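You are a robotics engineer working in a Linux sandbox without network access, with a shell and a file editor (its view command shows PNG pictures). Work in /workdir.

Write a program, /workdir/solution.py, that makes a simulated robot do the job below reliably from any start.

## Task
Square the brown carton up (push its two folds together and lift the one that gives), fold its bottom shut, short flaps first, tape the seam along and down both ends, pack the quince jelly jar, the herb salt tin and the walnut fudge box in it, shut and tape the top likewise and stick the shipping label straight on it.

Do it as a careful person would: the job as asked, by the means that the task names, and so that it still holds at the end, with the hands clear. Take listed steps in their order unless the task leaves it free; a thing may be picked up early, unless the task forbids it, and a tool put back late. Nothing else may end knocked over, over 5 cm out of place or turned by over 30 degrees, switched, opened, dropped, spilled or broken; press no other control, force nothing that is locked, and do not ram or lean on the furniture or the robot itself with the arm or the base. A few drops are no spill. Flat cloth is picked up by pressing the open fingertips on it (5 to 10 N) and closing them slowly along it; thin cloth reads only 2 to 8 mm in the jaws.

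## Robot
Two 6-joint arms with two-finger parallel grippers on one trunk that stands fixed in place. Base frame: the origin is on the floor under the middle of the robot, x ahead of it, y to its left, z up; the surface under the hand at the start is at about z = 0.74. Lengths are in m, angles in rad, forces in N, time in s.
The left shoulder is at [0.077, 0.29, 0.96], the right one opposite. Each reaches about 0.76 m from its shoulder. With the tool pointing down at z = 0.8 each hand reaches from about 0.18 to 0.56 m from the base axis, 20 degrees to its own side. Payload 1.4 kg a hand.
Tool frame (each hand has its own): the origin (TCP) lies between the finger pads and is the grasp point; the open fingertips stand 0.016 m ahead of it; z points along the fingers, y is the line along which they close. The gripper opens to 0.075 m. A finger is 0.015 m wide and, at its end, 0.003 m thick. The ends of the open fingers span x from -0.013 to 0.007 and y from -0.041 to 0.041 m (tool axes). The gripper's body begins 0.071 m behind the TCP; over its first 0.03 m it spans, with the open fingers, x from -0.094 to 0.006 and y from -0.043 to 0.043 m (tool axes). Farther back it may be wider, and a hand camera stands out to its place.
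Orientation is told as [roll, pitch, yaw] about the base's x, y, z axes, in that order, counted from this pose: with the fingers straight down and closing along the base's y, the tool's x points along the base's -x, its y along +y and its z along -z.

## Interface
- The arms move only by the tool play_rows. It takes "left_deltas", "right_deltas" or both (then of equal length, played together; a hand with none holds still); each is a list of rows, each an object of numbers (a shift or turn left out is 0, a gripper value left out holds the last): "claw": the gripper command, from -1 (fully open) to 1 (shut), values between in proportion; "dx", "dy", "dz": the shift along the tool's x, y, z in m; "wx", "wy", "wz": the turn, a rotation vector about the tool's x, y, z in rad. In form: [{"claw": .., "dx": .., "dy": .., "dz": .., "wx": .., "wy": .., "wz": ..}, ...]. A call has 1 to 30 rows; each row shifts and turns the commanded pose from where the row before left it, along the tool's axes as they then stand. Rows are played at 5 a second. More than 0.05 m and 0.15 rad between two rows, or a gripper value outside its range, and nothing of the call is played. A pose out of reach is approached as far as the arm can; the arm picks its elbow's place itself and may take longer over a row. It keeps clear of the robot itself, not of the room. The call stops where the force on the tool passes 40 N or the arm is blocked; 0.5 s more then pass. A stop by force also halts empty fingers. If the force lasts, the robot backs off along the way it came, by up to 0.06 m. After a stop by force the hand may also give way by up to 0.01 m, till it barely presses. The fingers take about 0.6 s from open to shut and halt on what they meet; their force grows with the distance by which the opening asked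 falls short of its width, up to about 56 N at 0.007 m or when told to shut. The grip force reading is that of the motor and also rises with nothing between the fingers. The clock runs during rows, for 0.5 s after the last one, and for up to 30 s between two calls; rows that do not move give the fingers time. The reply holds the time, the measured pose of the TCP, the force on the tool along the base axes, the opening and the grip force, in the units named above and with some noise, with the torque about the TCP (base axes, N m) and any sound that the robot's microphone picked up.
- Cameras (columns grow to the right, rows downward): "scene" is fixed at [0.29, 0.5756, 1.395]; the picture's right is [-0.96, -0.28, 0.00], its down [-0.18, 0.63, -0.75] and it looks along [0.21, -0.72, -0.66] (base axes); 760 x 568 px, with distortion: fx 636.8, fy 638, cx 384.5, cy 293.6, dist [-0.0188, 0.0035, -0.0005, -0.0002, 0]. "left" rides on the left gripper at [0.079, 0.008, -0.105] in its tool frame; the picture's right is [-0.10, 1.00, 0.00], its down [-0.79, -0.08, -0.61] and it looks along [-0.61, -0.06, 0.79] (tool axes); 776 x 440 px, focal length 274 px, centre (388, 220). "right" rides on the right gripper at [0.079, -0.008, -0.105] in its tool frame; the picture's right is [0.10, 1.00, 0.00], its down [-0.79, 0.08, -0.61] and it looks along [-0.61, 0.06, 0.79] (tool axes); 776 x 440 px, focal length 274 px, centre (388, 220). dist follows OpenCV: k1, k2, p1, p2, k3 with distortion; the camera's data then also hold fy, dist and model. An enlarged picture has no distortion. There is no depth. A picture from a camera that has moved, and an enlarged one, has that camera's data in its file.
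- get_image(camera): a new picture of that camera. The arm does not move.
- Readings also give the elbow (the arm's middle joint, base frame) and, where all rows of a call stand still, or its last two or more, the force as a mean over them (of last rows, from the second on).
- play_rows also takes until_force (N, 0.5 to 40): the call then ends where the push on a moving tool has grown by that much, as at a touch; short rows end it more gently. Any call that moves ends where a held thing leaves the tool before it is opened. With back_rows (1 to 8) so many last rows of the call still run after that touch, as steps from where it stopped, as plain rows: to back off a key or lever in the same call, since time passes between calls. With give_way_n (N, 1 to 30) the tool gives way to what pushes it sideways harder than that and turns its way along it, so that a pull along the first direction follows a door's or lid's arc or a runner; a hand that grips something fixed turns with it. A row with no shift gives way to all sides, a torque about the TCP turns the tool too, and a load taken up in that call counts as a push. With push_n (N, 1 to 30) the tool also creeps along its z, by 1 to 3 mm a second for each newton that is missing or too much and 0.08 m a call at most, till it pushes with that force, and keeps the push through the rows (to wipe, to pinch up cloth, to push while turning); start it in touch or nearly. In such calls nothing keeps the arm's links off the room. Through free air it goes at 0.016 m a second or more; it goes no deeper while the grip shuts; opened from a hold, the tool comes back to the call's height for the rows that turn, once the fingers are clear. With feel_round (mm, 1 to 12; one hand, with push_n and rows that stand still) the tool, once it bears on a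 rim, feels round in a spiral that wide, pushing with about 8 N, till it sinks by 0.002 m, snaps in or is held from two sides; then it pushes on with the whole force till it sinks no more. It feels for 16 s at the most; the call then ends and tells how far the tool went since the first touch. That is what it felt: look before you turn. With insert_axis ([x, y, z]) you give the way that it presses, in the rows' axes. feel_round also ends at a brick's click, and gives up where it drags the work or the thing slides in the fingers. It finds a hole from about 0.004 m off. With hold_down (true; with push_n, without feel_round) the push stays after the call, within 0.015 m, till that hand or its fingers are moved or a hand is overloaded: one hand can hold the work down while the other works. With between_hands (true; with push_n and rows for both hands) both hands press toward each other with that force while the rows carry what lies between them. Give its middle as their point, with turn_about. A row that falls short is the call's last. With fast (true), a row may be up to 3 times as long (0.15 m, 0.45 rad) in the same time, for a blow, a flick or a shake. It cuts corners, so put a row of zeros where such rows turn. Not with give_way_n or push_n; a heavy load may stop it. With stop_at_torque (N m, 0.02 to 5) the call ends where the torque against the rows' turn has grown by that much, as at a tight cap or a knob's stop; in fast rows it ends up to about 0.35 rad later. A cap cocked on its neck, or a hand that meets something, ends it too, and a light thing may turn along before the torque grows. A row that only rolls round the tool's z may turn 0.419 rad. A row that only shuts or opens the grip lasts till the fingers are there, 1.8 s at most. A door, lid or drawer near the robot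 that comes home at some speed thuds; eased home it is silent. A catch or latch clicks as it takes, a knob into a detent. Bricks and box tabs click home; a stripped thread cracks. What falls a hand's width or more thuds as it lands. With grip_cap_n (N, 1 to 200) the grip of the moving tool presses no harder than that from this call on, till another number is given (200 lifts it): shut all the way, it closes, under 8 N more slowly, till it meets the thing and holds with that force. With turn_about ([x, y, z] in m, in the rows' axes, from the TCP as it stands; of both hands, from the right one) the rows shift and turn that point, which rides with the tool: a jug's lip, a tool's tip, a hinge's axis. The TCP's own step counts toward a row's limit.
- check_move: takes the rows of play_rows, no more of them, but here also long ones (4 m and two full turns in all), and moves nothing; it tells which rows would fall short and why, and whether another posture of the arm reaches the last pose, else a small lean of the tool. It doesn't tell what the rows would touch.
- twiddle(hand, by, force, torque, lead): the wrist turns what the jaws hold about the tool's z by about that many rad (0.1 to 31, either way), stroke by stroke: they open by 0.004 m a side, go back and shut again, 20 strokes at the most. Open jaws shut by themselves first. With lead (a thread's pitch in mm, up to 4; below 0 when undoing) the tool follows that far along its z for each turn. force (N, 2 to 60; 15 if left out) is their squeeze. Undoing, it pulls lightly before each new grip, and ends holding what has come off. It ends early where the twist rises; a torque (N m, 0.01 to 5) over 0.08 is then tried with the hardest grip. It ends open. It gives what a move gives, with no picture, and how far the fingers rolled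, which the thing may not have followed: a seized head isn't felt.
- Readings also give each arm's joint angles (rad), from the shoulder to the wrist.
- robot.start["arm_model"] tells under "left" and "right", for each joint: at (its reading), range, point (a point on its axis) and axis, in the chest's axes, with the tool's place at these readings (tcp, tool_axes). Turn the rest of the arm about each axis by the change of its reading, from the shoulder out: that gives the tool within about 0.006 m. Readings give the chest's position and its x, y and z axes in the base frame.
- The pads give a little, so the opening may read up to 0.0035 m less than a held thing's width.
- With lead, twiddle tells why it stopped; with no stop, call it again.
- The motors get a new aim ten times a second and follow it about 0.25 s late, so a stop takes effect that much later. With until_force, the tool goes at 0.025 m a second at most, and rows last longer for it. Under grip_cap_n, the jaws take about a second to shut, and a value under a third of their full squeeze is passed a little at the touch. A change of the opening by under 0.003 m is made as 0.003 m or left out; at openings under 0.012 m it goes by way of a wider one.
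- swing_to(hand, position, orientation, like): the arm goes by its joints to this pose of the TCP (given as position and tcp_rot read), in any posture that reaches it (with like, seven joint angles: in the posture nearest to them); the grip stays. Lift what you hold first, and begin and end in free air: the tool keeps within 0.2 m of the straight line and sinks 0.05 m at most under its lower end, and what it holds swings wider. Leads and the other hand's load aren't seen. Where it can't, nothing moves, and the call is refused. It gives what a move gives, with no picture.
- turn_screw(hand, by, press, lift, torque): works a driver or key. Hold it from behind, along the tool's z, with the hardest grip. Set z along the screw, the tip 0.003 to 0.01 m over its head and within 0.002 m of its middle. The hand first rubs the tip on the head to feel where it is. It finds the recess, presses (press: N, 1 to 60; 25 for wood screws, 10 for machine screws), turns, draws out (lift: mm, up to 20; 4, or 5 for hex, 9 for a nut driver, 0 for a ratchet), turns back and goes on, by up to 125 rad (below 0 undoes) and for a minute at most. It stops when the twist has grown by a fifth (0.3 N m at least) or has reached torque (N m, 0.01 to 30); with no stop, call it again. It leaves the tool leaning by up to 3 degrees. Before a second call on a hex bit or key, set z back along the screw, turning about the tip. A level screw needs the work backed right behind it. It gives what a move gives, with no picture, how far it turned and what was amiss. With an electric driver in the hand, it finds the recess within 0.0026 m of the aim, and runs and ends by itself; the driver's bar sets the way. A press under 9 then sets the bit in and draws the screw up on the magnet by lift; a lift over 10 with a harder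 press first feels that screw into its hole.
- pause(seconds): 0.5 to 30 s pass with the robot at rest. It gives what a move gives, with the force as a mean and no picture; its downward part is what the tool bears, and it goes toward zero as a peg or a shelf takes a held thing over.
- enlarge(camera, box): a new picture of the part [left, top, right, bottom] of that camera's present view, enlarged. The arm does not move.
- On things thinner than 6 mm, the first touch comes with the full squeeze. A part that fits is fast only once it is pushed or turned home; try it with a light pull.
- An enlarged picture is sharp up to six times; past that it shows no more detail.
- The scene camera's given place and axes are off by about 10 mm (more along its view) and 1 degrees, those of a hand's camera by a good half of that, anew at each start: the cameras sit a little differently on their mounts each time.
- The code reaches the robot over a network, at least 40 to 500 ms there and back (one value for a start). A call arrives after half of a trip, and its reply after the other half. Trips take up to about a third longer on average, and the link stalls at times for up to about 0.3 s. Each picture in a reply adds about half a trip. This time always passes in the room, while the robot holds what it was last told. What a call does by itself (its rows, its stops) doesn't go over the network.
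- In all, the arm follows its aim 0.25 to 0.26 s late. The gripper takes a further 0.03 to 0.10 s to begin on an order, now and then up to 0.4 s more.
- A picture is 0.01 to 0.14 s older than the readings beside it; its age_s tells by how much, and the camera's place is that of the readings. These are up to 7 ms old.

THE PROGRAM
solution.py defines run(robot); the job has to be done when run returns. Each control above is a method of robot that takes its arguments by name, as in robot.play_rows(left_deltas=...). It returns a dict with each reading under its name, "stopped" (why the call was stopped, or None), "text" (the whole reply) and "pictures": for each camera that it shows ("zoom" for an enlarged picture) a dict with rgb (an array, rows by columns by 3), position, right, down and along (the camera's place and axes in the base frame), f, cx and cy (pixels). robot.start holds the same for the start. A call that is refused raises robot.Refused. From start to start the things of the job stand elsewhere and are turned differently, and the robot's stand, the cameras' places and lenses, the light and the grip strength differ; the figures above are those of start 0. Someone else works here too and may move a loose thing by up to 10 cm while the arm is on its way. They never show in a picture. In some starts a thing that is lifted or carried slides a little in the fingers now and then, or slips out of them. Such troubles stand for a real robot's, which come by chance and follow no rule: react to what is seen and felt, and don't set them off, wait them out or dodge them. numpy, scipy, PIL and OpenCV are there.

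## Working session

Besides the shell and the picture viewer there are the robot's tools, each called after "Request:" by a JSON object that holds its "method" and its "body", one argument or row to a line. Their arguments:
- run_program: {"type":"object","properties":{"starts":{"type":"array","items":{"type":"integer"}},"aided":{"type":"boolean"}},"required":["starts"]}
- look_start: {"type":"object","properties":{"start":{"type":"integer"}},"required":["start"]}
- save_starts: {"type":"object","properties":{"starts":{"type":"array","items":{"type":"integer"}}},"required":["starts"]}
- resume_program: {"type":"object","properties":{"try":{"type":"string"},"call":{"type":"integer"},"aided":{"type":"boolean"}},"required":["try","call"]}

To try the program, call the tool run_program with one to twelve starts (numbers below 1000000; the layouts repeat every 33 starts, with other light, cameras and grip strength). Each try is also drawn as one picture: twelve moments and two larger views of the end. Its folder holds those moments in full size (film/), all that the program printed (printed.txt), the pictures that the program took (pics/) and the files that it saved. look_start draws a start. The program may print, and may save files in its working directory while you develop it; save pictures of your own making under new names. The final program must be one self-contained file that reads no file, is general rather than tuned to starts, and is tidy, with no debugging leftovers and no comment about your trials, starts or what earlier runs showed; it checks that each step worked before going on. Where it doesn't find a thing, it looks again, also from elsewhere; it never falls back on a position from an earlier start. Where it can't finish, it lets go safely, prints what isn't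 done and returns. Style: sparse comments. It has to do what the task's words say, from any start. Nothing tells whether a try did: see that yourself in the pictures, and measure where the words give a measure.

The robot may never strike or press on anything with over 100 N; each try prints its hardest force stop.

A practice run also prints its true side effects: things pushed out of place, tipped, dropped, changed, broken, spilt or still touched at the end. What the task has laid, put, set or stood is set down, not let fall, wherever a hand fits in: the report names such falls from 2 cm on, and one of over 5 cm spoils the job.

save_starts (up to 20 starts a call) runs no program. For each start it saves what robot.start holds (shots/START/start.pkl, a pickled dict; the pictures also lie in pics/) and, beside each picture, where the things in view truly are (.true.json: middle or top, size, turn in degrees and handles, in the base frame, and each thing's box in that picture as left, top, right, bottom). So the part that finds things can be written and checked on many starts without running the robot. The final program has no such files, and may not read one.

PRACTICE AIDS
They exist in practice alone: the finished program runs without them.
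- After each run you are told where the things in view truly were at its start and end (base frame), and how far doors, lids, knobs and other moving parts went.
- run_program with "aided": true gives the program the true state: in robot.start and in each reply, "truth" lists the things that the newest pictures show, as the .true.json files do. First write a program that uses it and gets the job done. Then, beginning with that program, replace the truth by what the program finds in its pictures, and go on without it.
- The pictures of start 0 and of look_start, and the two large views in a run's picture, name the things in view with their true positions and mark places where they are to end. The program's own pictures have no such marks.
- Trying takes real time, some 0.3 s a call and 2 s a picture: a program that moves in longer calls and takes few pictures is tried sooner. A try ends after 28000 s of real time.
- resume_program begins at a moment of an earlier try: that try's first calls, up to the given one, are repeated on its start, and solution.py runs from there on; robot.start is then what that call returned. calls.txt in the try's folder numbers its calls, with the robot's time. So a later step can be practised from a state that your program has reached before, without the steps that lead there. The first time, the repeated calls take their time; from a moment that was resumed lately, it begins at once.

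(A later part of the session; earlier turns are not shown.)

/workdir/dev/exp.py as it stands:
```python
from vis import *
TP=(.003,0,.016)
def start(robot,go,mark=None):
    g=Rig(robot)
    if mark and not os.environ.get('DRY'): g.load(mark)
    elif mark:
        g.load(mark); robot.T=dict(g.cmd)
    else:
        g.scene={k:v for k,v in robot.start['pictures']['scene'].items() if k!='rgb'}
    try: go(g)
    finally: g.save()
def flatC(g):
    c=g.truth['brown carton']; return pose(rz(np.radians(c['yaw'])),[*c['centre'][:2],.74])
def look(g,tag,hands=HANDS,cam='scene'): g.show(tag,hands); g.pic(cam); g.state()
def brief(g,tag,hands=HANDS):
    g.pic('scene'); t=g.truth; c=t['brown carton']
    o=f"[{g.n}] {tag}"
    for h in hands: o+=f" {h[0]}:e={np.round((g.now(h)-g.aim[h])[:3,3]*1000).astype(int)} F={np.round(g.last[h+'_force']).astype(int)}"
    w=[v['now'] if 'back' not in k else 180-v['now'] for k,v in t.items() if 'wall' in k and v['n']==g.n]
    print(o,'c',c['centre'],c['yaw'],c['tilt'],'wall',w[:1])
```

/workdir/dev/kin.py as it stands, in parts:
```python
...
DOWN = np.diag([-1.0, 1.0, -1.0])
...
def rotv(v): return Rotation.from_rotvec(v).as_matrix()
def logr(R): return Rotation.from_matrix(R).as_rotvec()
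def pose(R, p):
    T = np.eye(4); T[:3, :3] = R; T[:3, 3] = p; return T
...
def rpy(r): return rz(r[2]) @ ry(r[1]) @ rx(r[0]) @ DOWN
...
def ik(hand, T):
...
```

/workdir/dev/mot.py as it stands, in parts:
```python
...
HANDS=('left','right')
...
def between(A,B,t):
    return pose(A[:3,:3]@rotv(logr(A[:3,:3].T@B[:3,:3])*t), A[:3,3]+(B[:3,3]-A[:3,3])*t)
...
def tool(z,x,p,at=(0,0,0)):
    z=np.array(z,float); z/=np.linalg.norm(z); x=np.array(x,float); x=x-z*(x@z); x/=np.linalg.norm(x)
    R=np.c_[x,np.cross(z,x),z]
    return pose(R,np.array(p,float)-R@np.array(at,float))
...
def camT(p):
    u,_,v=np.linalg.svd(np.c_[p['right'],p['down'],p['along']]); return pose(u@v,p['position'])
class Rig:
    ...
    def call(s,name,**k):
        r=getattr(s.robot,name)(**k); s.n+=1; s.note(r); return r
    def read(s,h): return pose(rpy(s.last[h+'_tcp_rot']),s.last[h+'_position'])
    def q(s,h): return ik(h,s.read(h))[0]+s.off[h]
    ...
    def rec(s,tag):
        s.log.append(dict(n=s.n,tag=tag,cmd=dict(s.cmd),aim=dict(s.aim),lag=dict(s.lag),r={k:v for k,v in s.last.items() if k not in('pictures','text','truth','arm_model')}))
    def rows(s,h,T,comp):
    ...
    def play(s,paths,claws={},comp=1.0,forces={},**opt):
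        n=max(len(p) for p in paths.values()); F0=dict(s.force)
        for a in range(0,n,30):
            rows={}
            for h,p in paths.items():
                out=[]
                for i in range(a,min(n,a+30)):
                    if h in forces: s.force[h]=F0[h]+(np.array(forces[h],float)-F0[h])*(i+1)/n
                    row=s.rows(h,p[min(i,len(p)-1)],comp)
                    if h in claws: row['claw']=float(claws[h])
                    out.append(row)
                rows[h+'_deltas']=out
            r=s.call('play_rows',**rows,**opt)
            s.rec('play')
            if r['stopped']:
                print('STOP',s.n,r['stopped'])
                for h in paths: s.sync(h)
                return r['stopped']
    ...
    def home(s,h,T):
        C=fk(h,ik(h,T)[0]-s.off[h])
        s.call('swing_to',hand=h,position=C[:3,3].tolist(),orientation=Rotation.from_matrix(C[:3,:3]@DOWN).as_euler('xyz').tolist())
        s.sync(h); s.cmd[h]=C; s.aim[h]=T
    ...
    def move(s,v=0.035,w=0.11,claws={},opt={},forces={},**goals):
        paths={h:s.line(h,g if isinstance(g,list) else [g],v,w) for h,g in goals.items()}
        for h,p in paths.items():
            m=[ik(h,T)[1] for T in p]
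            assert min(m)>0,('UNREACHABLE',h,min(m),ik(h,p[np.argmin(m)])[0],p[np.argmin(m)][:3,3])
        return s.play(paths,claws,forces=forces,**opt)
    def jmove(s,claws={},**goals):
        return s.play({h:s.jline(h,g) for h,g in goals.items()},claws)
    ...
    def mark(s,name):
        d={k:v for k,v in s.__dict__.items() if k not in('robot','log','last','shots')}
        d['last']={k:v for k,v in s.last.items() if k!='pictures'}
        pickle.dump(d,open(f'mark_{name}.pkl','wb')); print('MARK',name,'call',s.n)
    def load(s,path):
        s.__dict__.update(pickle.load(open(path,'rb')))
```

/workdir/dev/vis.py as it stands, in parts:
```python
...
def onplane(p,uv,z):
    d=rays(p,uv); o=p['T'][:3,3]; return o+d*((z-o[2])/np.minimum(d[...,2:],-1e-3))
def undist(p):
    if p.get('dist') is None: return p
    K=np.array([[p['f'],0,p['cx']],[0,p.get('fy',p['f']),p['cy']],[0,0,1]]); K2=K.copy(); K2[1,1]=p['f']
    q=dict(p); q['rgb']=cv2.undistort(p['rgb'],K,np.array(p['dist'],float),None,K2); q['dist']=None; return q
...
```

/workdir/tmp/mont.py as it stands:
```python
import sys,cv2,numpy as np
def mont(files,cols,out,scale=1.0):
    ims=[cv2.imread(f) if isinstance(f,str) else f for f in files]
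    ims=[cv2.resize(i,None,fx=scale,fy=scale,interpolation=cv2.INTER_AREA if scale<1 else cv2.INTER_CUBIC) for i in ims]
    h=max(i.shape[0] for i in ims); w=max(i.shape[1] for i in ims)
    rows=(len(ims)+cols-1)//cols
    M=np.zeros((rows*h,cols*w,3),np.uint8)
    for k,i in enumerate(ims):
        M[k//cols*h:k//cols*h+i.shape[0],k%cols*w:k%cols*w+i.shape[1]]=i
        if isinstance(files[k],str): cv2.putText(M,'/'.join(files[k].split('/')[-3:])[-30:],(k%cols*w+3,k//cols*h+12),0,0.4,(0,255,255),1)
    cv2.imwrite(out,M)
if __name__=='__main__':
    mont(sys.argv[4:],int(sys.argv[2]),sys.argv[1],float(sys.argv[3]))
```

```bash
cd /workdir && head -12 runs/012_start3/printed.txt; ls runs/012_start3/pics | grep png | tr '\n' ' '; cd runs/012_start3/pics; python3 /workdir/tmp/mont.py /workdir/tmp/a.png 2 0.8 012_zoom.png 013_right.png 014_left.png 040_zoom.png 2>&1 | tail -1
```

```text
MARK a call 3
[7] touch 0.011 l:e=[-3  6 -2] F=[-6  5  4] r:e=[ 0 -2  6] F=[ 3 -3  4] c [0.445, -0.167, 0.742] -90.0 0 wall [2.0]
[9] F=6 l:e=[-4 -5  1] F=[-5  7  2] r:e=[ 0 12  7] F=[ 0 -5  2] c [0.446, -0.169, 0.742] -90.0 0 wall [2.0]
[11] F=11 l:e=[-4 -7  2] F=[-4 13  3] r:e=[ 1 13  7] F=[ 1 -9  2] c [0.446, -0.169, 0.742] -90.0 0 wall [2.0]
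[16] lift l:e=[-4 -7  2] F=[-4 14  3] r:e=[ 0 13  0] F=[  1 -10  -3] c [0.446, -0.169, 0.744] -90.0 1 wall [2.0]
[19] F=16 l:e=[-4 -9  3] F=[-3 16  2] r:e=[-2 15  7] F=[ -4 -11   6] c [0.446, -0.169, 0.742] -90.0 0 wall [2.0]
[21] lift l:e=[-4 -9  3] F=[-2 16  3] r:e=[-2 14  1] F=[  1 -14  -2] c [0.446, -0.169, 0.744] -90.0 1 wall [2.0]
[24] F=21 l:e=[ -4 -10   3] F=[-4 22  2] r:e=[-3 16  8] F=[ -3 -16   6] c [0.446, -0.169, 0.742] -91.0 0 wall [2.0]
[26] lift l:e=[ -4 -10   3] F=[-4 21  3] r:e=[-2 16  2] F=[  0 -20  -2] c [0.446, -0.169, 0.744] -91.0 1 wall [2.0]
[30] off l:e=[-4  0 -4] F=[ 3 -3 -1] r:e=[1 2 2] F=[-5  4  2] c [0.446, -0.169, 0.742] -90.0 0 wall [2.0]
[34] touch 0.007 l:e=[-3  6 -1] F=[-4  6  4] r:e=[1 1 2] F=[ 3 -4  2] c [0.446, -0.169, 0.742] -90.0 0 wall [2.0]
[36] F=6 l:e=[-4  0  0] F=[-4 10  4] r:e=[0 6 2] F=[ 1 -8  2] c [0.448, -0.166, 0.742] -91.0 0 wall [2.0]
000_left.png 000_right.png 000_scene.png 008_scene.png 010_scene.png 012_scene.png 013_zoom.png 014_right.png 015_left.png 017_scene.png 020_scene.png 022_scene.png 025_scene.png 027_scene.png 032_scene.png 036_scene.png 038_scene.png 040_scene.png 041_zoom.png 042_right.png 043_left.png 045_scene.png 048_scene.png 050_scene.png 053_scene.png 055_scene.png 060_scene.png 064_scene.png 066_scene.png 068_scene.png 069_zoom.png 070_right.png 071_left.png 073_scene.png 076_scene.png 078_scene.png 081_scene.png 083_scene.png 088_scene.png 
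```

```bash
cd /workdir/runs/012_start3/pics; python3 /workdir/tmp/mont.py /workdir/tmp/a.png 2 0.8 013_zoom.png 014_right.png 015_left.png 041_zoom.png 042_right.png 053_scene.png
```

```text
(no output)
```

View /workdir/tmp/a.png

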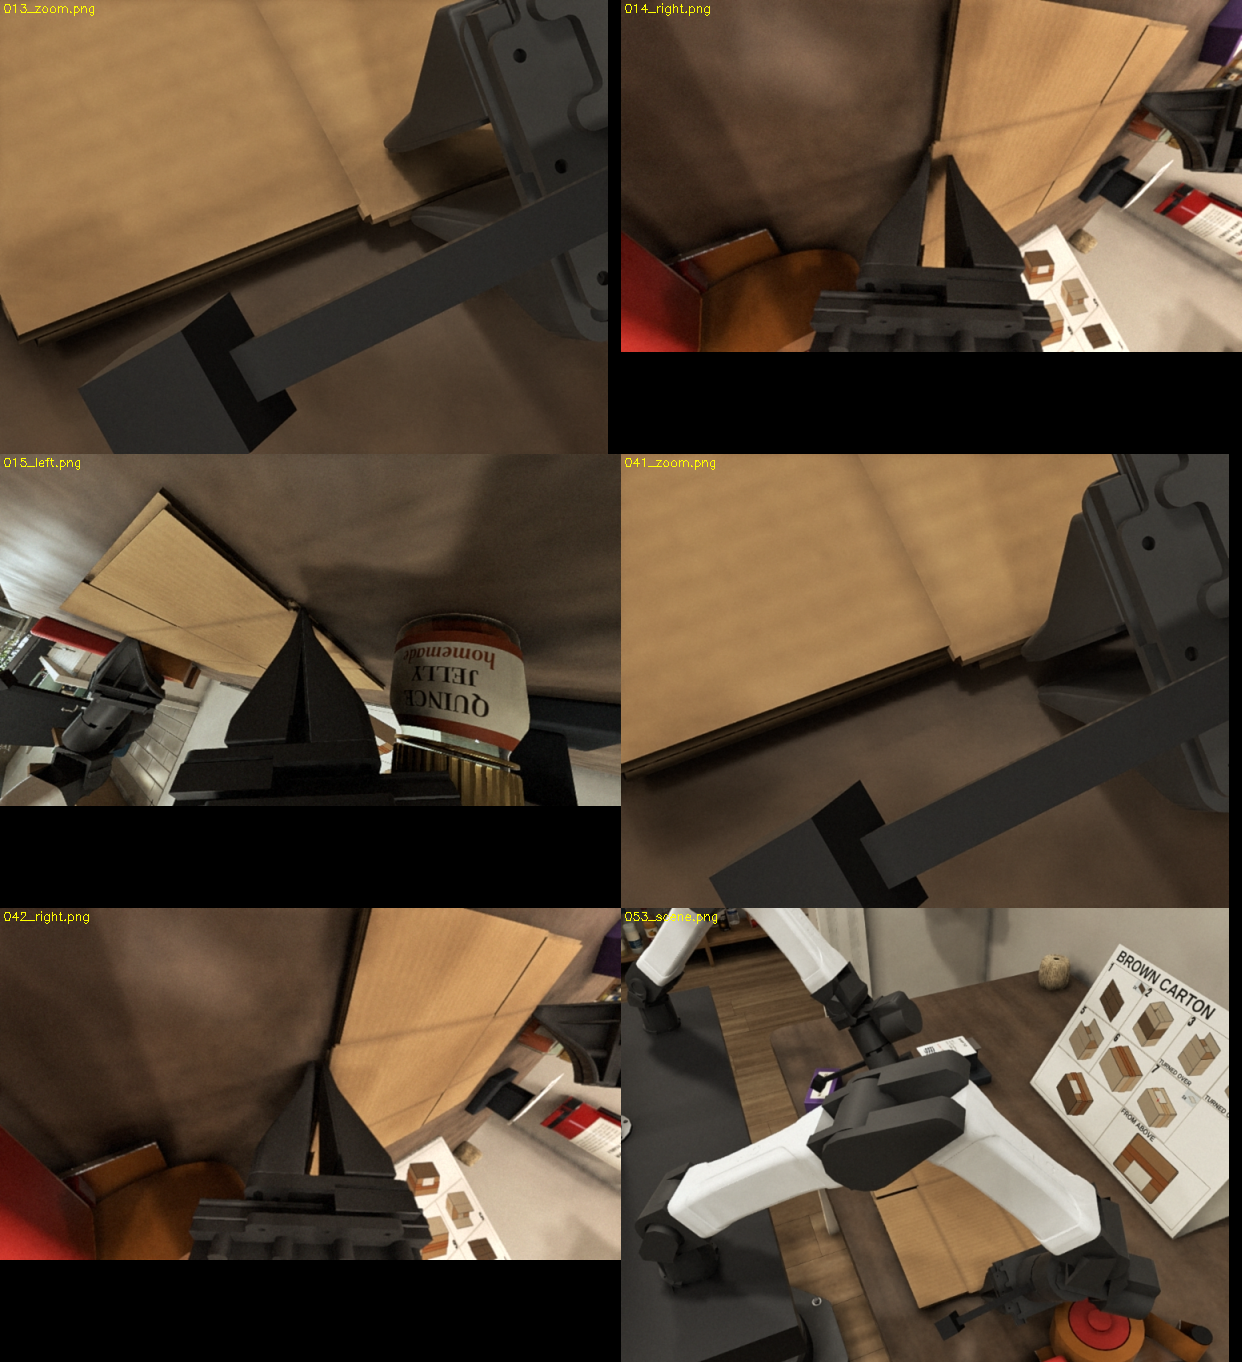

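```bash
cd /workdir
python3 - <<'E'
s=open('/workdir/dev/exp.py').read()
s+='''
ez=np.array([0,0,1.])
def arc(th,r=.145,d=0): th=np.radians(th); return .105+r*np.cos(th)+d*np.sin(th),.0035+r*np.sin(th)-d*np.cos(th)
'''
open('/workdir/dev/exp.py','w').write(s)
E
cat > solution.py <<'E'
import sys; sys.path.insert(0,'/workdir/dev')
from exp import *
def run(robot): start(robot,go)
def go(g):
    C=flatC(g); ex=C[:3,0]
    def L(y,z): return C@tool([.35,.55,-1],[0,-1,0],[.015,y,z],(-.002,0,.016))
    def R(x,z): return C@tool([-.3,.1,-1],[0,-1,0],[x,-.035,z],TP)
    g.home('left',pose(DOWN,[.33,.1,.95])); g.home('right',pose(DOWN,[.33,-.25,.95]))
    g.jmove(left=L(-.14,.08),right=R(.262,.1),claws={'left':1,'right':1})
    g.move(left=L(-.136,.012),right=R(.262,.02))
    g.move(left=L(-.134,.009),right=R(.258,.003),v=.005); brief(g,'before')
    g.move(left=L(-.12,.009),v=.005); brief(g,'in')
    g.move(left=L(-.12,.003),v=.005,forces={'left':-6*ez}); brief(g,'pin'); g.pic('left')
    g.move(right=R(.253,.002),v=.005,forces={'right':-2.5*ex}); brief(g,'touch')
    g.mark('pinned')
    for a,b in ((2,8),(8,15),(15,30),(30,60),(60,88)):
        g.move(right=[R(arc(t,d=.0035)[0]+.003,arc(t,d=.0035)[1]-.003) for t in np.linspace(a,b,6)[1:]],v=.012); brief(g,f'arc {b}')
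        g.mark(f'arc{b}')
    g.move(right=R(.14,.15),forces={'right':0*ez},v=.01); brief(g,'let go')
    g.call('pause',seconds=3); brief(g,'later')
E
python3 dev/dry.py 3 | tail -3
```

```text
[25] let go l:e=[-16  32 -42] F=[0 0 0] r:e=[ 1 -1 -2] F=[0 0 0] c [0.445, -0.167, 0.742] -90.0 0 wall []
[27] later l:e=[-16  32 -42] F=[0 0 0] r:e=[ 1 -1 -2] F=[0 0 0] c [0.445, -0.167, 0.742] -90.0 0 wall []
dry ok 29.999999999999996
```

Request:
{"method": "run_program", "body": {
  "starts": [3],
  "aided": true
}}

```text
start 3: the program ran to its end; ended at 32 s after 27 calls; force stops 0; side effects: none; picture: runs/013_start3/film.png
truly, at the start (base frame, m): brown carton middle [0.445, -0.167, 0.742], turned -90.0 degrees; quince jelly jar middle [0.446, 0.01, 0.777], turned -90.0 degrees; brown carton inside top [0.398, -0.167, 0.816], turned -90.0 degrees; herb salt tin middle [0.446, 0.11, 0.77], turned -90.0 degrees; walnut fudge box middle [0.317, 0.093, 0.758], turned 64.0 degrees; shipping label middle [0.559, 0.05, 0.815], turned -90.0 degrees; brown carton left bottom flap middle [0.359, -0.135, 0.748], turned to 0.0 degrees (shut 90.0, open 0.0); brown carton front bottom flap middle [0.355, -0.167, 0.742], turned to 0.0 degrees (shut 90.0, open 0.0); brown carton left wall middle [0.445, -0.135, 0.748], turned to 2.0 degrees (shut 90.0, open 0.0); brown carton back bottom flap middle [0.355, -0.312, 0.751], turned to 0.0 degrees (shut 90.0, open 0.0); brown carton right bottom flap middle [0.359, -0.345, 0.744], turned to -0.0 degrees (shut 90.0, open 0.0); brown carton back wall middle [0.445, -0.312, 0.751], turned to 178.0 degrees (shut 90.0, open 0.0); brown carton left top flap middle [0.532, -0.135, 0.748], turned to 0.0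 degrees (shut 90.0, open 0.0); brown carton front top flap middle [0.536, -0.167, 0.742], turned to 0.0 degrees (shut 90.0, open 0.0); brown carton right wall middle [0.445, -0.345, 0.744], turned to 2.0 degrees (shut 90.0, open 0.0); label stand middle [0.589, 0.05, 0.777], turned -90.0 degrees
truly, at the end (base frame, m): brown carton middle [0.445, -0.167, 0.742], turned -90.0 degrees; quince jelly jar middle [0.446, 0.01, 0.777], turned -90.0 degrees; brown carton inside top [0.398, -0.167, 0.816], turned -90.0 degrees; herb salt tin middle [0.446, 0.11, 0.77], turned -90.0 degrees; walnut fudge box middle [0.317, 0.093, 0.758], turned 64.0 degrees; shipping label middle [0.559, 0.05, 0.815], turned -90.0 degrees; brown carton front bottom flap middle [0.355, -0.167, 0.742], turned to 0.0 degrees (shut 90.0, open 0.0); brown carton left bottom flap middle [0.359, -0.135, 0.748], turned to 0.0 degrees (shut 90.0, open 0.0); brown carton left wall middle [0.445, -0.135, 0.748], turned to 2.0 degrees (shut 90.0, open 0.0); brown carton back bottom flap middle [0.355, -0.312, 0.751], turned to 0.0 degrees (shut 90.0, open 0.0); brown carton right bottom flap middle [0.359, -0.345, 0.744], turned to -0.0 degrees (shut 90.0, open 0.0); brown carton back wall middle [0.445, -0.312, 0.751], turned to 178.0 degrees (shut 90.0, open 0.0); brown carton right wall middle [0.445, -0.345, 0.744], turned to 2.0 degrees (shut 90.0, open 0.0); brown carton back top flap middle [0.535, -0.312, 0.751], turned to 0.0 degrees (shut 90.0, open 0.0); brown carton left top flap middle [0.532, -0.135, 0.748], turned to 0.0 degrees (shut 90.0, open 0.0); brown carton front top flap middle [0.536, -0.167, 0.742], turned to 0.0 degrees (shut 90.0, open 0.0)
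truly, parts that move: brown carton left bottom flap turns from 90 (shut) to 0 (open) degrees: 0 at the start, 0 to 0 on the way, 0 at the end; brown carton front bottom flap turns from 90 (shut) to 0 (open) degrees: 0 at the start, 0 to 0 on the way, 0 at the end; brown carton left wall turns from 90 (shut) to 0 (open) degrees: 2 at the start, 2 to 2 on the way, 2 at the end; brown carton back bottom flap turns from 90 (shut) to 0 (open) degrees: 0 at the start, 0 to 0 on the way, 0 at the end; brown carton right bottom flap turns from 90 (shut) to 0 (open) degrees: -0 at the start, -0 to -0 on the way, -0 at the end; brown carton back wall turns from 90 (shut) to 0 (open) degrees: 178 at the start, 178 to 178 on the way, 178 at the end; brown carton left top flap turns from 90 (shut) to 0 (open) degrees: 0 at the start, 0 to 0 on the way, 0 at the end; brown carton front top flap turns from 90 (shut) to 0 (open) degrees: 0 at the start, 0 to 0 on the way, 0 at the end
[6] before l:e=[-4 -2 54] F=[-3  6  0] r:e=[-1  0 35] F=[0 0 2] c [0.445, -0.167, 0.742] -90.0 0 wall [2.0]
[8] in l:e=[-4  0 53] F=[-4  6  1] r:e=[-1  1 34] F=[ 0 -1  2] c [0.445, -0.167, 0.742] -90.0 0 wall [2.0]
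[10] pin l:e=[-5  2 49] F=[0 1 2] r:e=[-1  1 34] F=[ 0 -1  2] c [0.445, -0.167, 0.742] -90.0 0 wall [2.0]
[13] touch l:e=[-5  2 49] F=[-1  0  1] r:e=[-3 13 34] F=[ 4 -2  0] c [0.445, -0.167, 0.742] -90.0 0 wall [2.0]
MARK pinned call 13
[15] arc 8 l:e=[-6  2 48] F=[-1  0  2] r:e=[-1 12 34] F=[ 1 -1 -2] c [0.445, -0.167, 0.742] -90.0 0 wall [2.0]
MARK arc8 call 15
[17] arc 15 l:e=[-6  2 48] F=[-1  0  3] r:e=[-2 13 32] F=[-1 -1 -2] c [0.445, -0.167, 0.742] -90.0 0 wall [2.0]
MARK arc15 call 17
[19] arc 30 l:e=[-5  3 48] F=[0 0 3] r:e=[-2 13 32] F=[-1 -1 -2] c [0.445, -0.167, 0.742] -90.0 0 wall [2.0]
MARK arc30 call 19
[21] arc 60 l:e=[-5  3 47] F=[0 1 1] r:e=[-4 11 33] F=[ 5 -2  0] c [0.445, -0.167, 0.742] -90.0 0 wall [2.0]
MARK arc60 call 21
[23] arc 88 l:e=[-6  3 47] F=[-1  0  1] r:e=[-1 10 33] F=[ 5 -1  1] c [0.445, -0.167, 0.742] -90.0 0 wall [2.0]
MARK arc88 call 23
[25] let go l:e=[-6  4 47] F=[-1  1  1] r:e=[ 0  4 34] F=[-4  2 -2] c [0.445, -0.167, 0.742] -90.0 0 wall [2.0]
[27] later l:e=[-6  4 46] F=[-1  1  2] r:e=[ 0  3 34] F=[-5  1 -1] c [0.445, -0.167, 0.742] -90.0 0 wall [2.0]
```

```bash
cd /workdir && cat > tmp/lg.py <<'E'
import sys; sys.path.insert(0,'/workdir/dev')
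from mot import *
import glob
log,_=pickle.load(open(glob.glob(f'/workdir/runs/{int(sys.argv[1]):03d}_*/log.pkl')[0],'rb'))
for e in log:
    r=e['r']
    if not int(sys.argv[2])<=e['n']<=int(sys.argv[3]): continue
    for h in HANDS:
        T=pose(rpy(r[h+'_tcp_rot']),r[h+'_position']); q=ik(h,T)[0]; qc,m=ik(h,e['cmd'][h])
        print(e['n'],r['time'],h[0],'q',q.round(2),'dq',(q-qc).round(3),'m',round(m,2),'dp',((T-e['cmd'][h])[:3,3]*1000).round(0),r['stopped'] or '')
E
python3 tmp/lg.py 13 0 8; head -8 runs/013_start3/calls.txt; python3 tmp/lg.py 12 0 6
```

```text
3 5.0 l q [1.12 0.74 1.47 0.44 1.83 1.13] dq [-0.004 -0.016  0.007  0.026 -0.013 -0.012] m 0.92 dp [-3.  6.  3.] 
3 5.0 r q [-0.45  0.67  1.44  1.08  1.29 -0.35] dq [ 0.004 -0.019  0.011  0.014  0.013  0.003] m 0.47 dp [-5.  2.  5.] 
4 6.1 l q [1.12 0.77 1.48 0.4  1.83 1.13] dq [ 0.013 -0.124 -0.064  0.179  0.014  0.017] m 0.95 dp [-2. -6. 66.] 
4 6.1 r q [-0.45  0.74  1.53  0.96  1.29 -0.35] dq [ 0.002 -0.077 -0.052  0.143  0.007  0.002] m 0.72 dp [-2.  0. 43.] 
5 8.0 l q [1.12 0.77 1.48 0.38 1.83 1.13] dq [ 0.014 -0.126 -0.029  0.165  0.017  0.018] m 0.95 dp [-7.  2. 58.] 
5 8.0 r q [-0.44  0.76  1.56  0.87  1.29 -0.34] dq [-0.006 -0.091 -0.041  0.11   0.009 -0.006] m 0.77 dp [ 4. -6. 44.] 
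7 10.2 l q [1.09 0.79 1.46 0.38 1.83 1.11] dq [ 0.017 -0.128 -0.015  0.13   0.027  0.024] m 0.95 dp [-5. -2. 59.] 
7 10.2 r q [-0.44  0.76  1.56  0.87  1.29 -0.34] dq [-0.006 -0.091 -0.04   0.109  0.009 -0.006] m 0.77 dp [ 4. -6. 43.] 
1 0.9 s swing_to
2 2.0 s swing_to
3 5.0 s play_rows
4 6.1 s play_rows
5 8.0 s play_rows
6 8.2 s get_image
7 10.2 s play_rows
8 10.4 s get_image
3 4.6 l q [0.68 0.6  1.61 0.42 1.34 0.28] dq [-0.003 -0.016 -0.021  0.03   0.016  0.015] m 1.15 dp [ 4.  1. 11.] 
3 4.6 r q [-0.52  0.91  1.13  1.4   1.15 -0.5 ] dq [ 0.006 -0.022  0.012 -0.011  0.02   0.012] m 0.13 dp [ 0. -1.  4.] 
4 6.3 l q [0.69 0.76 1.71 0.15 1.34 0.29] dq [-0.002 -0.024 -0.013  0.022  0.004 -0.001] m 1.28 dp [ 5. -2. 13.] 
4 6.3 r q [-0.52  1.02  1.24  1.18  1.15 -0.5 ] dq [-0.006 -0.024 -0.011  0.016  0.013 -0.012] m 0.37 dp [ 2. -6. 10.] 
5 8.0 l q [0.69 0.8  1.71 0.12 1.35 0.29] dq [-0.003 -0.034 -0.003  0.017 -0.009 -0.005] m 1.23 dp [ 4. -3. 15.] 
5 8.0 r q [-0.51  1.04  1.25  1.15  1.13 -0.49] dq [-0.    -0.038 -0.015  0.05  -0.01  -0.01 ] m 0.43 dp [ 3. -0. 20.] 
6 9.7 l q [0.69 0.81 1.7  0.12 1.35 0.29] dq [-0.007 -0.035  0.024 -0.012 -0.011 -0.007] m 1.22 dp [ 2.  1. 11.] 
6 9.7 r q [-0.51  1.02  1.28  1.12  1.13 -0.48] dq [-0.013  0.001 -0.023  0.044 -0.008 -0.013] m 0.46 dp [-3. -3.  7.] 
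```

```bash
cd /workdir && python3 - <<'E'
s=open('dev/mot.py').read()
s=s.replace("""            r=s.call('play_rows',**rows,**opt)
            s.rec('play')""","""            t0=s.last.get('time',0); r=s.call('play_rows',**rows,**opt)
            s.rec('play')
            extra=[l for l in r['text'].split('\\n') if l.split(':')[0] not in r and l.strip()]
            if extra: print('TEXT',s.n,len(out),round(r['time']-t0,1),' / '.join(extra)[:400])""")
s=s.replace("not in('pictures','text','truth','arm_model')","not in('pictures','truth','arm_model')")
open('dev/mot.py','w').write(s)
E
sed -i "s/    g.move(left=L(-.134,.009)/    return\n    g.move(left=L(-.134,.009)/" solution.py; python3 dev/dry.py 3
```

```text
dry ok 8.6
```

Request:
{"method": "run_program", "body": {
  "starts": [3]
}}

```text
start 3: the program crashed; ended at 0 s after 0 calls; force stops 0; side effects: none; picture: runs/014_start3/film.png
truly, at the start (base frame, m): brown carton middle [0.445, -0.167, 0.742], turned -90.0 degrees; quince jelly jar middle [0.446, 0.01, 0.777], turned -90.0 degrees; brown carton inside top [0.398, -0.167, 0.816], turned -90.0 degrees; herb salt tin middle [0.446, 0.11, 0.77], turned -90.0 degrees; walnut fudge box middle [0.317, 0.093, 0.758], turned 64.0 degrees; shipping label middle [0.559, 0.05, 0.815], turned -90.0 degrees; brown carton left bottom flap middle [0.359, -0.135, 0.748], turned to 0.0 degrees (shut 90.0, open 0.0); brown carton front bottom flap middle [0.355, -0.167, 0.742], turned to 0.0 degrees (shut 90.0, open 0.0); brown carton left wall middle [0.445, -0.135, 0.748], turned to 2.0 degrees (shut 90.0, open 0.0); brown carton back bottom flap middle [0.355, -0.312, 0.751], turned to 0.0 degrees (shut 90.0, open 0.0); brown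 carton right bottom flap middle [0.359, -0.345, 0.744], turned to -0.0 degrees (shut 90.0, open 0.0); brown carton back wall middle [0.445, -0.312, 0.751], turned to 178.0 degrees (shut 90.0, open 0.0); brown carton left top flap middle [0.532, -0.135, 0.748], turned to 0.0 degrees (shut 90.0, open 0.0); brown carton front top flap middle [0.536, -0.167, 0.742], turned to 0.0 degrees (shut 90.0, open 0.0); brown carton right wall middle [0.445, -0.345, 0.744], turned to 2.0 degrees (shut 90.0, open 0.0); label stand middle [0.589, 0.05, 0.777], turned -90.0 degrees
truly, at the end (base frame, m): brown carton middle [0.445, -0.167, 0.742], turned -90.0 degrees; quince jelly jar middle [0.446, 0.01, 0.777], turned -90.0 degrees; brown carton inside top [0.398, -0.167, 0.816], turned -90.0 degrees; herb salt tin middle [0.446, 0.11, 0.77], turned -90.0 degrees; walnut fudge box middle [0.317, 0.093, 0.758], turned 64.0 degrees; shipping label middle [0.559, 0.05, 0.815], turned -90.0 degrees; brown carton left bottom flap middle [0.359, -0.135, 0.748], turned to 0.0 degrees (shut 90.0, open 0.0); brown carton front bottom flap middle [0.355, -0.167, 0.742], turned to 0.0 degrees (shut 90.0, open 0.0); brown carton left wall middle [0.445, -0.135, 0.748], turned to 2.0 degrees (shut 90.0, open 0.0); brown carton back bottom flap middle [0.355, -0.312, 0.751], turned to 0.0 degrees (shut 90.0, open 0.0); brown carton right bottom flap middle [0.359, -0.345, 0.744], turned to -0.0 degrees (shut 90.0, open 0.0); brown carton back wall middle [0.445, -0.312, 0.751], turned to 178.0 degrees (shut 90.0, open 0.0); brown carton left top flap middle [0.532, -0.135, 0.748], turned to 0.0 degrees (shut 90.0, open 0.0); brown carton front top flap middle [0.536, -0.167, 0.742], turned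 to 0.0 degrees (shut 90.0, open 0.0); brown carton right wall middle [0.445, -0.345, 0.744], turned to 2.0 degrees (shut 90.0, open 0.0); label stand middle [0.589, 0.05, 0.777], turned -90.0 degrees
truly, parts that move: brown carton left bottom flap turns from 90 (shut) to 0 (open) degrees: 0 at the start, 0 to 0 on the way, 0 at the end; brown carton front bottom flap turns from 90 (shut) to 0 (open) degrees: 0 at the start, 0 to 0 on the way, 0 at the end; brown carton left wall turns from 90 (shut) to 0 (open) degrees: 2 at the start, 2 to 2 on the way, 2 at the end; brown carton back bottom flap turns from 90 (shut) to 0 (open) degrees: 0 at the start, 0 to 0 on the way, 0 at the end; brown carton right bottom flap turns from 90 (shut) to 0 (open) degrees: -0 at the start, -0 to -0 on the way, -0 at the end; brown carton back wall turns from 90 (shut) to 0 (open) degrees: 178 at the start, 178 to 178 on the way, 178 at the end; brown carton left top flap turns from 90 (shut) to 0 (open) degrees: 0 at the start, 0 to 0 on the way, 0 at the end; brown carton front top flap turns from 90 (shut) to 0 (open) degrees: 0 at the start, 0 to 0 on the way, 0 at the end
Traceback (most recent call last):
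  File "solution.py", line 3, in run
    def run(robot): start(robot,go)
                    ~~~~~^^^^^^^^^^
  File "/workdir/dev/exp.py", line 10, in start
    try: go(g)
         ~~^^^
  File "solution.py", line 5, in go
    C=flatC(g); ex=C[:3,0]
  File "/workdir/dev/exp.py", line 13, in flatC
    c=g.truth['brown carton']; return pose(rz(np.radians(c['yaw'])),[*c['centre'][:2],.74])
      ~~~~~~~^^^^^^^^^^^^^^^^
KeyError: 'brown carton'
```

Request:
{"method": "run_program", "body": {
  "starts": [3],
  "aided": true
}}

```text
start 3: the program ran to its end; ended at 6 s after 4 calls; force stops 0; side effects: none; picture: runs/015_start3/film.png
truly, at the start (base frame, m): brown carton middle [0.445, -0.167, 0.742], turned -90.0 degrees; quince jelly jar middle [0.446, 0.01, 0.777], turned -90.0 degrees; brown carton inside top [0.398, -0.167, 0.816], turned -90.0 degrees; herb salt tin middle [0.446, 0.11, 0.77], turned -90.0 degrees; walnut fudge box middle [0.317, 0.093, 0.758], turned 64.0 degrees; shipping label middle [0.559, 0.05, 0.815], turned -90.0 degrees; brown carton left bottom flap middle [0.359, -0.135, 0.748], turned to 0.0 degrees (shut 90.0, open 0.0); brown carton front bottom flap middle [0.355, -0.167, 0.742], turned to 0.0 degrees (shut 90.0, open 0.0); brown carton left wall middle [0.445, -0.135, 0.748], turned to 2.0 degrees (shut 90.0, open 0.0); brown carton back bottom flap middle [0.355, -0.312, 0.751], turned to 0.0 degrees (shut 90.0, open 0.0); brown carton right bottom flap middle [0.359, -0.345, 0.744], turned to -0.0 degrees (shut 90.0, open 0.0); brown carton back wall middle [0.445, -0.312, 0.751], turned to 178.0 degrees (shut 90.0, open 0.0); brown carton left top flap middle [0.532, -0.135, 0.748], turned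 to 0.0 degrees (shut 90.0, open 0.0); brown carton front top flap middle [0.536, -0.167, 0.742], turned to 0.0 degrees (shut 90.0, open 0.0); brown carton right wall middle [0.445, -0.345, 0.744], turned to 2.0 degrees (shut 90.0, open 0.0); label stand middle [0.589, 0.05, 0.777], turned -90.0 degrees
truly, at the end (base frame, m): brown carton middle [0.445, -0.167, 0.742], turned -90.0 degrees; quince jelly jar middle [0.446, 0.01, 0.777], turned -90.0 degrees; brown carton inside top [0.398, -0.167, 0.816], turned -90.0 degrees; herb salt tin middle [0.446, 0.11, 0.77], turned -90.0 degrees; walnut fudge box middle [0.317, 0.093, 0.758], turned 64.0 degrees; shipping label middle [0.559, 0.05, 0.815], turned -90.0 degrees; brown carton front bottom flap middle [0.355, -0.167, 0.742], turned to 0.0 degrees (shut 90.0, open 0.0); brown carton left bottom flap middle [0.359, -0.135, 0.748], turned to 0.0 degrees (shut 90.0, open 0.0); brown carton right wall middle [0.445, -0.345, 0.744], turned to 2.0 degrees (shut 90.0, open 0.0); brown carton right bottom flap middle [0.359, -0.345, 0.744], turned to -0.0 degrees (shut 90.0, open 0.0); brown carton back wall middle [0.445, -0.312, 0.751], turned to 178.0 degrees (shut 90.0, open 0.0); red tape gun middle [0.464, -0.54, 0.769], turned 0.0 degrees; brown carton back bottom flap middle [0.355, -0.312, 0.751], turned to 0.0 degrees (shut 90.0, open 0.0); brown carton left wall middle [0.445, -0.135, 0.748], turned to 2.0 degrees (shut 90.0, open 0.0); brown carton back top flap middle [0.535, -0.312, 0.751], turned to 0.0 degrees (shut 90.0, open 0.0); brown carton left top flap middle [0.532, -0.135, 0.748], turned to 0.0 degrees (shut 90.0, open 0.0)
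truly, parts that move: brown carton left bottom flap turns from 90 (shut) to 0 (open) degrees: 0 at the start, 0 to 0 on the way, 0 at the end; brown carton front bottom flap turns from 90 (shut) to 0 (open) degrees: 0 at the start, 0 to 0 on the way, 0 at the end; brown carton left wall turns from 90 (shut) to 0 (open) degrees: 2 at the start, 2 to 2 on the way, 2 at the end; brown carton back bottom flap turns from 90 (shut) to 0 (open) degrees: 0 at the start, 0 to 0 on the way, 0 at the end; brown carton right bottom flap turns from 90 (shut) to 0 (open) degrees: -0 at the start, -0 to -0 on the way, -0 at the end; brown carton back wall turns from 90 (shut) to 0 (open) degrees: 178 at the start, 178 to 178 on the way, 178 at the end; brown carton left top flap turns from 90 (shut) to 0 (open) degrees: 0 at the start, 0 to 0 on the way, 0 at the end; brown carton front top flap turns from 90 (shut) to 0 (open) degrees: 0 at the start, 0 to 0 on the way, 0 at the end
```

```bash
cd /workdir && python3 -c "
import pickle
log,_=pickle.load(open('runs/015_start3/log.pkl','rb'))
print(log[-1]['r']['text']); print(log[-1]['r'].keys())"
```

```text
time: 6.2
left_position: [0.2955, -0.1756, 0.8179]
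left_tcp_rot: [-0.377, -0.422, 0.159]
left_force: [0.3, 0.3, 2.5]
left_moment: [0.07, 0.03, 0.01]
left_width: 0.0
left_grip_force: 38.2
left_joint angles: [1.119, 0.763, 0.0, 1.496, 0.386, 1.833, 1.129]
left_elbow: [0.148, 0.118, 1.151]
left hand out of reach, approached as far as the arm can: row 2 (row 2: the arm would meet the robot's body; short by 0.024 m and 0.0 rad)
right_position: [0.4024, -0.4303, 0.8099]
right_tcp_rot: [0.29, -0.026, -0.112]
right_force: [-0.1, 0.8, 1.1]
right_moment: [-0.01, 0.06, 0.0]
right_width: 0.0
right_grip_force: 39.5
right_joint angles: [-0.45, 0.737, 0.0, 1.531, 0.948, 1.29, -0.353]
right_elbow: [0.238, -0.3861, 1.1549]
left joints allow a turn about the tool's z of: [0.0, -0.873]
right joints allow a turn about the tool's z of: [2.443, -1.745]
chest position: [0.0, -0.0001, 0.9601]
chest axes: [[1.0, 0.0, 0.0], [0.0, 1.0, 0.0], [0.0, 0.0, 1.0]]
dict_keys(['stopped', 'text', 'time', 'left_position', 'left_tcp_rot', 'left_force', 'left_moment', 'left_width', 'left_grip_force', 'left_joint angles', 'left_elbow', 'left hand out of reach, approached as far as the arm can', 'right_position', 'right_tcp_rot', 'right_force', 'right_moment', 'right_width', 'right_grip_force', 'right_joint angles', 'right_elbow', "left joints allow a turn about the tool's z of", "right joints allow a turn about the tool's z of", 'chest position', 'chest axes'])
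```

```bash
cd /workdir
cat > tmp/s1.py <<'E'
import sys; sys.path.insert(0,'/workdir/dev')
from vis import *
for n,uvs in ((0,[(607,158),(578,540)]),):
    p=undist(pickle.load(open(f'shots/{n}/start.pkl','rb'))['pictures']['scene']); p['T']=camT(p)
    for z in (.86,.88,.893,.9): print(z,onplane(p,np.array(uvs),z).round(3).tolist())
E
python3 tmp/s1.py; python3 tmp/mont.py tmp/a.png 3 0.6 shots/1/pics/000_scene.png shots/5/pics/000_scene.png shots/9/pics/000_scene.png shots/24/pics/000_scene.png shots/13/pics/000_scene.png shots/17/pics/000_scene.png; python3 -c "
import pickle
for n in (0,1,5,9,24):
    s=pickle.load(open(f'/workdir/shots/{n}/start.pkl','rb')); print(n,s['chest position'],s['left_position'],s['left_joint angles'])"
```

```text
0.86 [[0.198, -0.454, 0.86], [0.204, 0.257, 0.86]]
0.88 [[0.201, -0.415, 0.88], [0.207, 0.269, 0.88]]
0.893 [[0.203, -0.39, 0.893], [0.21, 0.277, 0.893]]
0.9 [[0.205, -0.377, 0.9], [0.211, 0.281, 0.9]]
0 [0.0001, -0.0, 0.9601] [0.3046, 0.1314, 0.9764] [0.524, 0.23, 0.0, 1.581, 1.323, 1.559, 0.513]
1 [0.0001, 0.0001, 0.96] [0.326, 0.2256, 0.9761] [0.239, 0.171, 0.0, 1.653, 1.311, 1.578, 0.236]
5 [0.0001, -0.0, 0.9599] [0.2793, 0.4352, 0.9748] [-0.473, 0.098, 0.0, 1.745, 1.306, 1.576, -0.464]
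9 [0.0001, -0.0, 0.96] [0.2513, 0.4745, 0.973] [-0.635, 0.087, 0.0, 1.765, 1.297, 1.58, -0.63]
24 [0.0, -0.0001, 0.9601] [0.2696, 0.4494, 0.9723] [-0.525, 0.091, 0.0, 1.763, 1.293, 1.583, -0.52]
```

View /workdir/tmp/a.png

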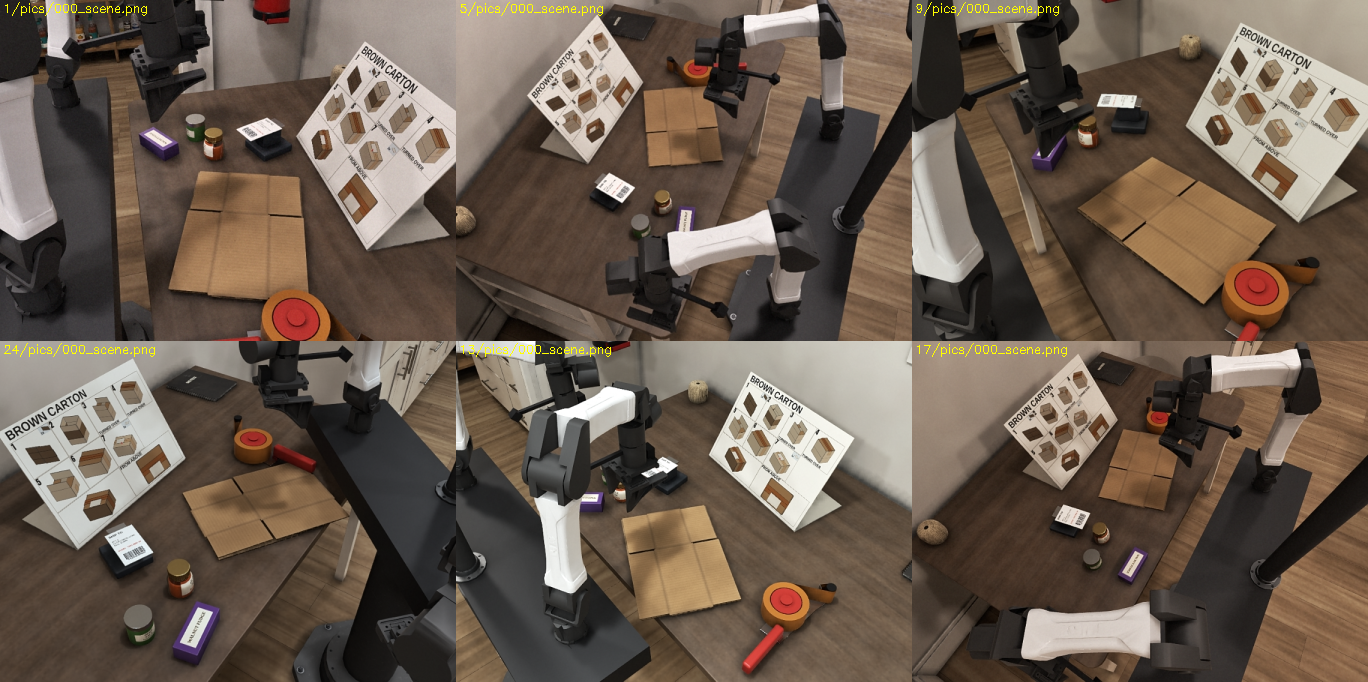

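```bash
cd /workdir && cat > solution.py <<'E'
import sys; sys.path.insert(0,'/workdir/dev')
from exp import *
def run(robot): start(robot,go)
def row(A,B):
    D=inv(A)@B; return dict(zip(('dx','dy','dz','wx','wy','wz'),map(float,np.r_[D[:3,3],logr(D[:3,:3])])))
def go(g):
    rng=np.random.default_rng(1); out=[]
    def swing(h,T):
        g.call('swing_to',hand=h,position=T[:3,3].tolist(),orientation=Rotation.from_matrix(T[:3,:3]@DOWN).as_euler('xyz').tolist())
    def ok(h,A,B): return min(ik(h,between(A,B,t))[1] for t in np.linspace(0,1,12))>.03
    def rand(a): 
        v=rng.normal(size=3)*a; v[2]*=1.5
        return rotv(v)@DOWN
    S=pose(DOWN,[.38,-.3,.95]); swing('left',pose(DOWN,[.33,.45,.95])); swing('right',S)
    k=0
    while k<70:
        R=rand(.5); A=pose(R,[rng.uniform(.36,.45),rng.uniform(-.35,.0),rng.uniform(.75,.98)]); B=tr(-rng.uniform(.15,.28),0,rng.uniform(-.06,0))@A
        if not(ok('right',S,A) and ok('right',A,B)): continue
        r=g.robot.check_move(right_deltas=[row(S,A),row(A,B)]); k+=1
        out.append(('slab',A,B,None,r['text']))
        if k<5: print(r['text'])
    for L in (pose(DOWN,[.42,0,.9]),tool([.3,-.6,-1],[-1,0,0],[.42,-.03,.9]),tool([.5,-.8,-.5],[0,0,1],[.42,-.03,.92])):
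        swing('left',L); k=0
        while k<50:
            R=rand(.5); B=pose(R,L[:3,3]+rng.uniform(-.05,.05,3)+[0,.03,0]); A=tr(rng.uniform(-.05,.05),-.25,rng.uniform(0,.05))@B
            if not(ok('right',S,A) and ok('right',A,B)): continue
            r=g.robot.check_move(right_deltas=[row(S,A),row(A,B)]); k+=1
            out.append(('arm',A,B,g.read('left'),r['text']))
            if k<3: print(r['text'])
    pickle.dump(out,open('probe.pkl','wb'))
E
```

```text
(no output)
```

Request:
{"method": "run_program", "body": {
  "starts": [3],
  "aided": true
}}

```text
start 3: the program crashed; ended at 17 s after 73 calls; force stops 0; side effects: none; picture: runs/016_start3/film.png
truly, at the start (base frame, m): brown carton middle [0.445, -0.167, 0.742], turned -90.0 degrees; quince jelly jar middle [0.446, 0.01, 0.777], turned -90.0 degrees; brown carton inside top [0.398, -0.167, 0.816], turned -90.0 degrees; herb salt tin middle [0.446, 0.11, 0.77], turned -90.0 degrees; walnut fudge box middle [0.317, 0.093, 0.758], turned 64.0 degrees; shipping label middle [0.559, 0.05, 0.815], turned -90.0 degrees; brown carton left bottom flap middle [0.359, -0.135, 0.748], turned to 0.0 degrees (shut 90.0, open 0.0); brown carton front bottom flap middle [0.355, -0.167, 0.742], turned to 0.0 degrees (shut 90.0, open 0.0); brown carton left wall middle [0.445, -0.135, 0.748], turned to 2.0 degrees (shut 90.0, open 0.0); brown carton back bottom flap middle [0.355, -0.312, 0.751], turned to 0.0 degrees (shut 90.0, open 0.0); brown carton right bottom flap middle [0.359, -0.345, 0.744], turned to -0.0 degrees (shut 90.0, open 0.0); brown carton back wall middle [0.445, -0.312, 0.751], turned to 178.0 degrees (shut 90.0, open 0.0); brown carton left top flap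 middle [0.532, -0.135, 0.748], turned to 0.0 degrees (shut 90.0, open 0.0); brown carton front top flap middle [0.536, -0.167, 0.742], turned to 0.0 degrees (shut 90.0, open 0.0); brown carton right wall middle [0.445, -0.345, 0.744], turned to 2.0 degrees (shut 90.0, open 0.0); label stand middle [0.589, 0.05, 0.777], turned -90.0 degrees
truly, at the end (base frame, m): brown carton middle [0.445, -0.167, 0.742], turned -90.0 degrees; quince jelly jar middle [0.446, 0.01, 0.777], turned -90.0 degrees; brown carton inside top [0.398, -0.167, 0.816], turned -90.0 degrees; herb salt tin middle [0.446, 0.11, 0.77], turned -90.0 degrees; walnut fudge box middle [0.317, 0.093, 0.758], turned 64.0 degrees; shipping label middle [0.559, 0.05, 0.815], turned -90.0 degrees; brown carton back bottom flap middle [0.355, -0.312, 0.751], turned to 0.0 degrees (shut 90.0, open 0.0); brown carton right bottom flap middle [0.359, -0.345, 0.744], turned to -0.0 degrees (shut 90.0, open 0.0); brown carton back wall middle [0.445, -0.312, 0.751], turned to 178.0 degrees (shut 90.0, open 0.0); brown carton right wall middle [0.445, -0.345, 0.744], turned to 2.0 degrees (shut 90.0, open 0.0); brown carton front bottom flap middle [0.355, -0.167, 0.742], turned to 0.0 degrees (shut 90.0, open 0.0); brown carton back top flap middle [0.535, -0.312, 0.751], turned to 0.0 degrees (shut 90.0, open 0.0); brown carton right top flap middle [0.532, -0.345, 0.744], turned to -0.0 degrees (shut 90.0, open 0.0); brown carton left bottom flap middle [0.359, -0.135, 0.748], turned to 0.0 degrees (shut 90.0, open 0.0); brown carton left wall middle [0.445, -0.135, 0.748], turned to 2.0 degrees (shut 90.0, open 0.0); brown carton front top flap middle [0.536, -0.167, 0.742], turned to 0.0 degrees (shut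 90.0, open 0.0)
truly, parts that move: brown carton left bottom flap turns from 90 (shut) to 0 (open) degrees: 0 at the start, 0 to 0 on the way, 0 at the end; brown carton front bottom flap turns from 90 (shut) to 0 (open) degrees: 0 at the start, 0 to 0 on the way, 0 at the end; brown carton left wall turns from 90 (shut) to 0 (open) degrees: 2 at the start, 2 to 2 on the way, 2 at the end; brown carton back bottom flap turns from 90 (shut) to 0 (open) degrees: 0 at the start, 0 to 0 on the way, 0 at the end; brown carton right bottom flap turns from 90 (shut) to 0 (open) degrees: -0 at the start, -0 to -0 on the way, -0 at the end; brown carton back wall turns from 90 (shut) to 0 (open) degrees: 178 at the start, 178 to 178 on the way, 178 at the end; brown carton left top flap turns from 90 (shut) to 0 (open) degrees: 0 at the start, 0 to 0 on the way, 0 at the end; brown carton front top flap turns from 90 (shut) to 0 (open) degrees: 0 at the start, 0 to 0 on the way, 0 at the end
every row is in reach
right hand would fall short: row 2 (row 2: the arm would meet the robot's body; short by 0.038 m and 0.0 rad; no clear posture reaches the last pose from here)
right hand would fall short: row 2 (row 2: the arm would meet the robot's body; short by 0.033 m and 0.0 rad; no clear posture reaches the last pose from here)
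every row is in reach
Traceback (most recent call last):
  File "solution.py", line 3, in run
    def run(robot): start(robot,go)
                    ~~~~~^^^^^^^^^^
  File "/workdir/dev/exp.py", line 10, in start
    try: go(g)
         ~~^^^
  File "solution.py", line 23, in go
    swing('left',L); k=0
    ~~~~~^^^^^^^^^^
  File "solution.py", line 9, in swing
    g.call('swing_to',hand=h,position=T[:3,3].tolist(),orientation=Rotation.from_matrix(T[:3,:3]@DOWN).as_euler('xyz').tolist())
    ~~~~~~^^^^^^^^^^^^^^^^^^^^^^^^^^^^^^^^^^^^^^^^^^^^^^^^^^^^^^^^^^^^^^^^^^^^^^^^^^^^^^^^^^^^^^^^^^^^^^^^^^^^^^^^^^^^^^^^^^^^^^
  File "/workdir/dev/mot.py", line 36, in call
    r=getattr(s.robot,name)(**k); s.n+=1; s.note(r); return r
Refused: it found no way there; nothing moved
```

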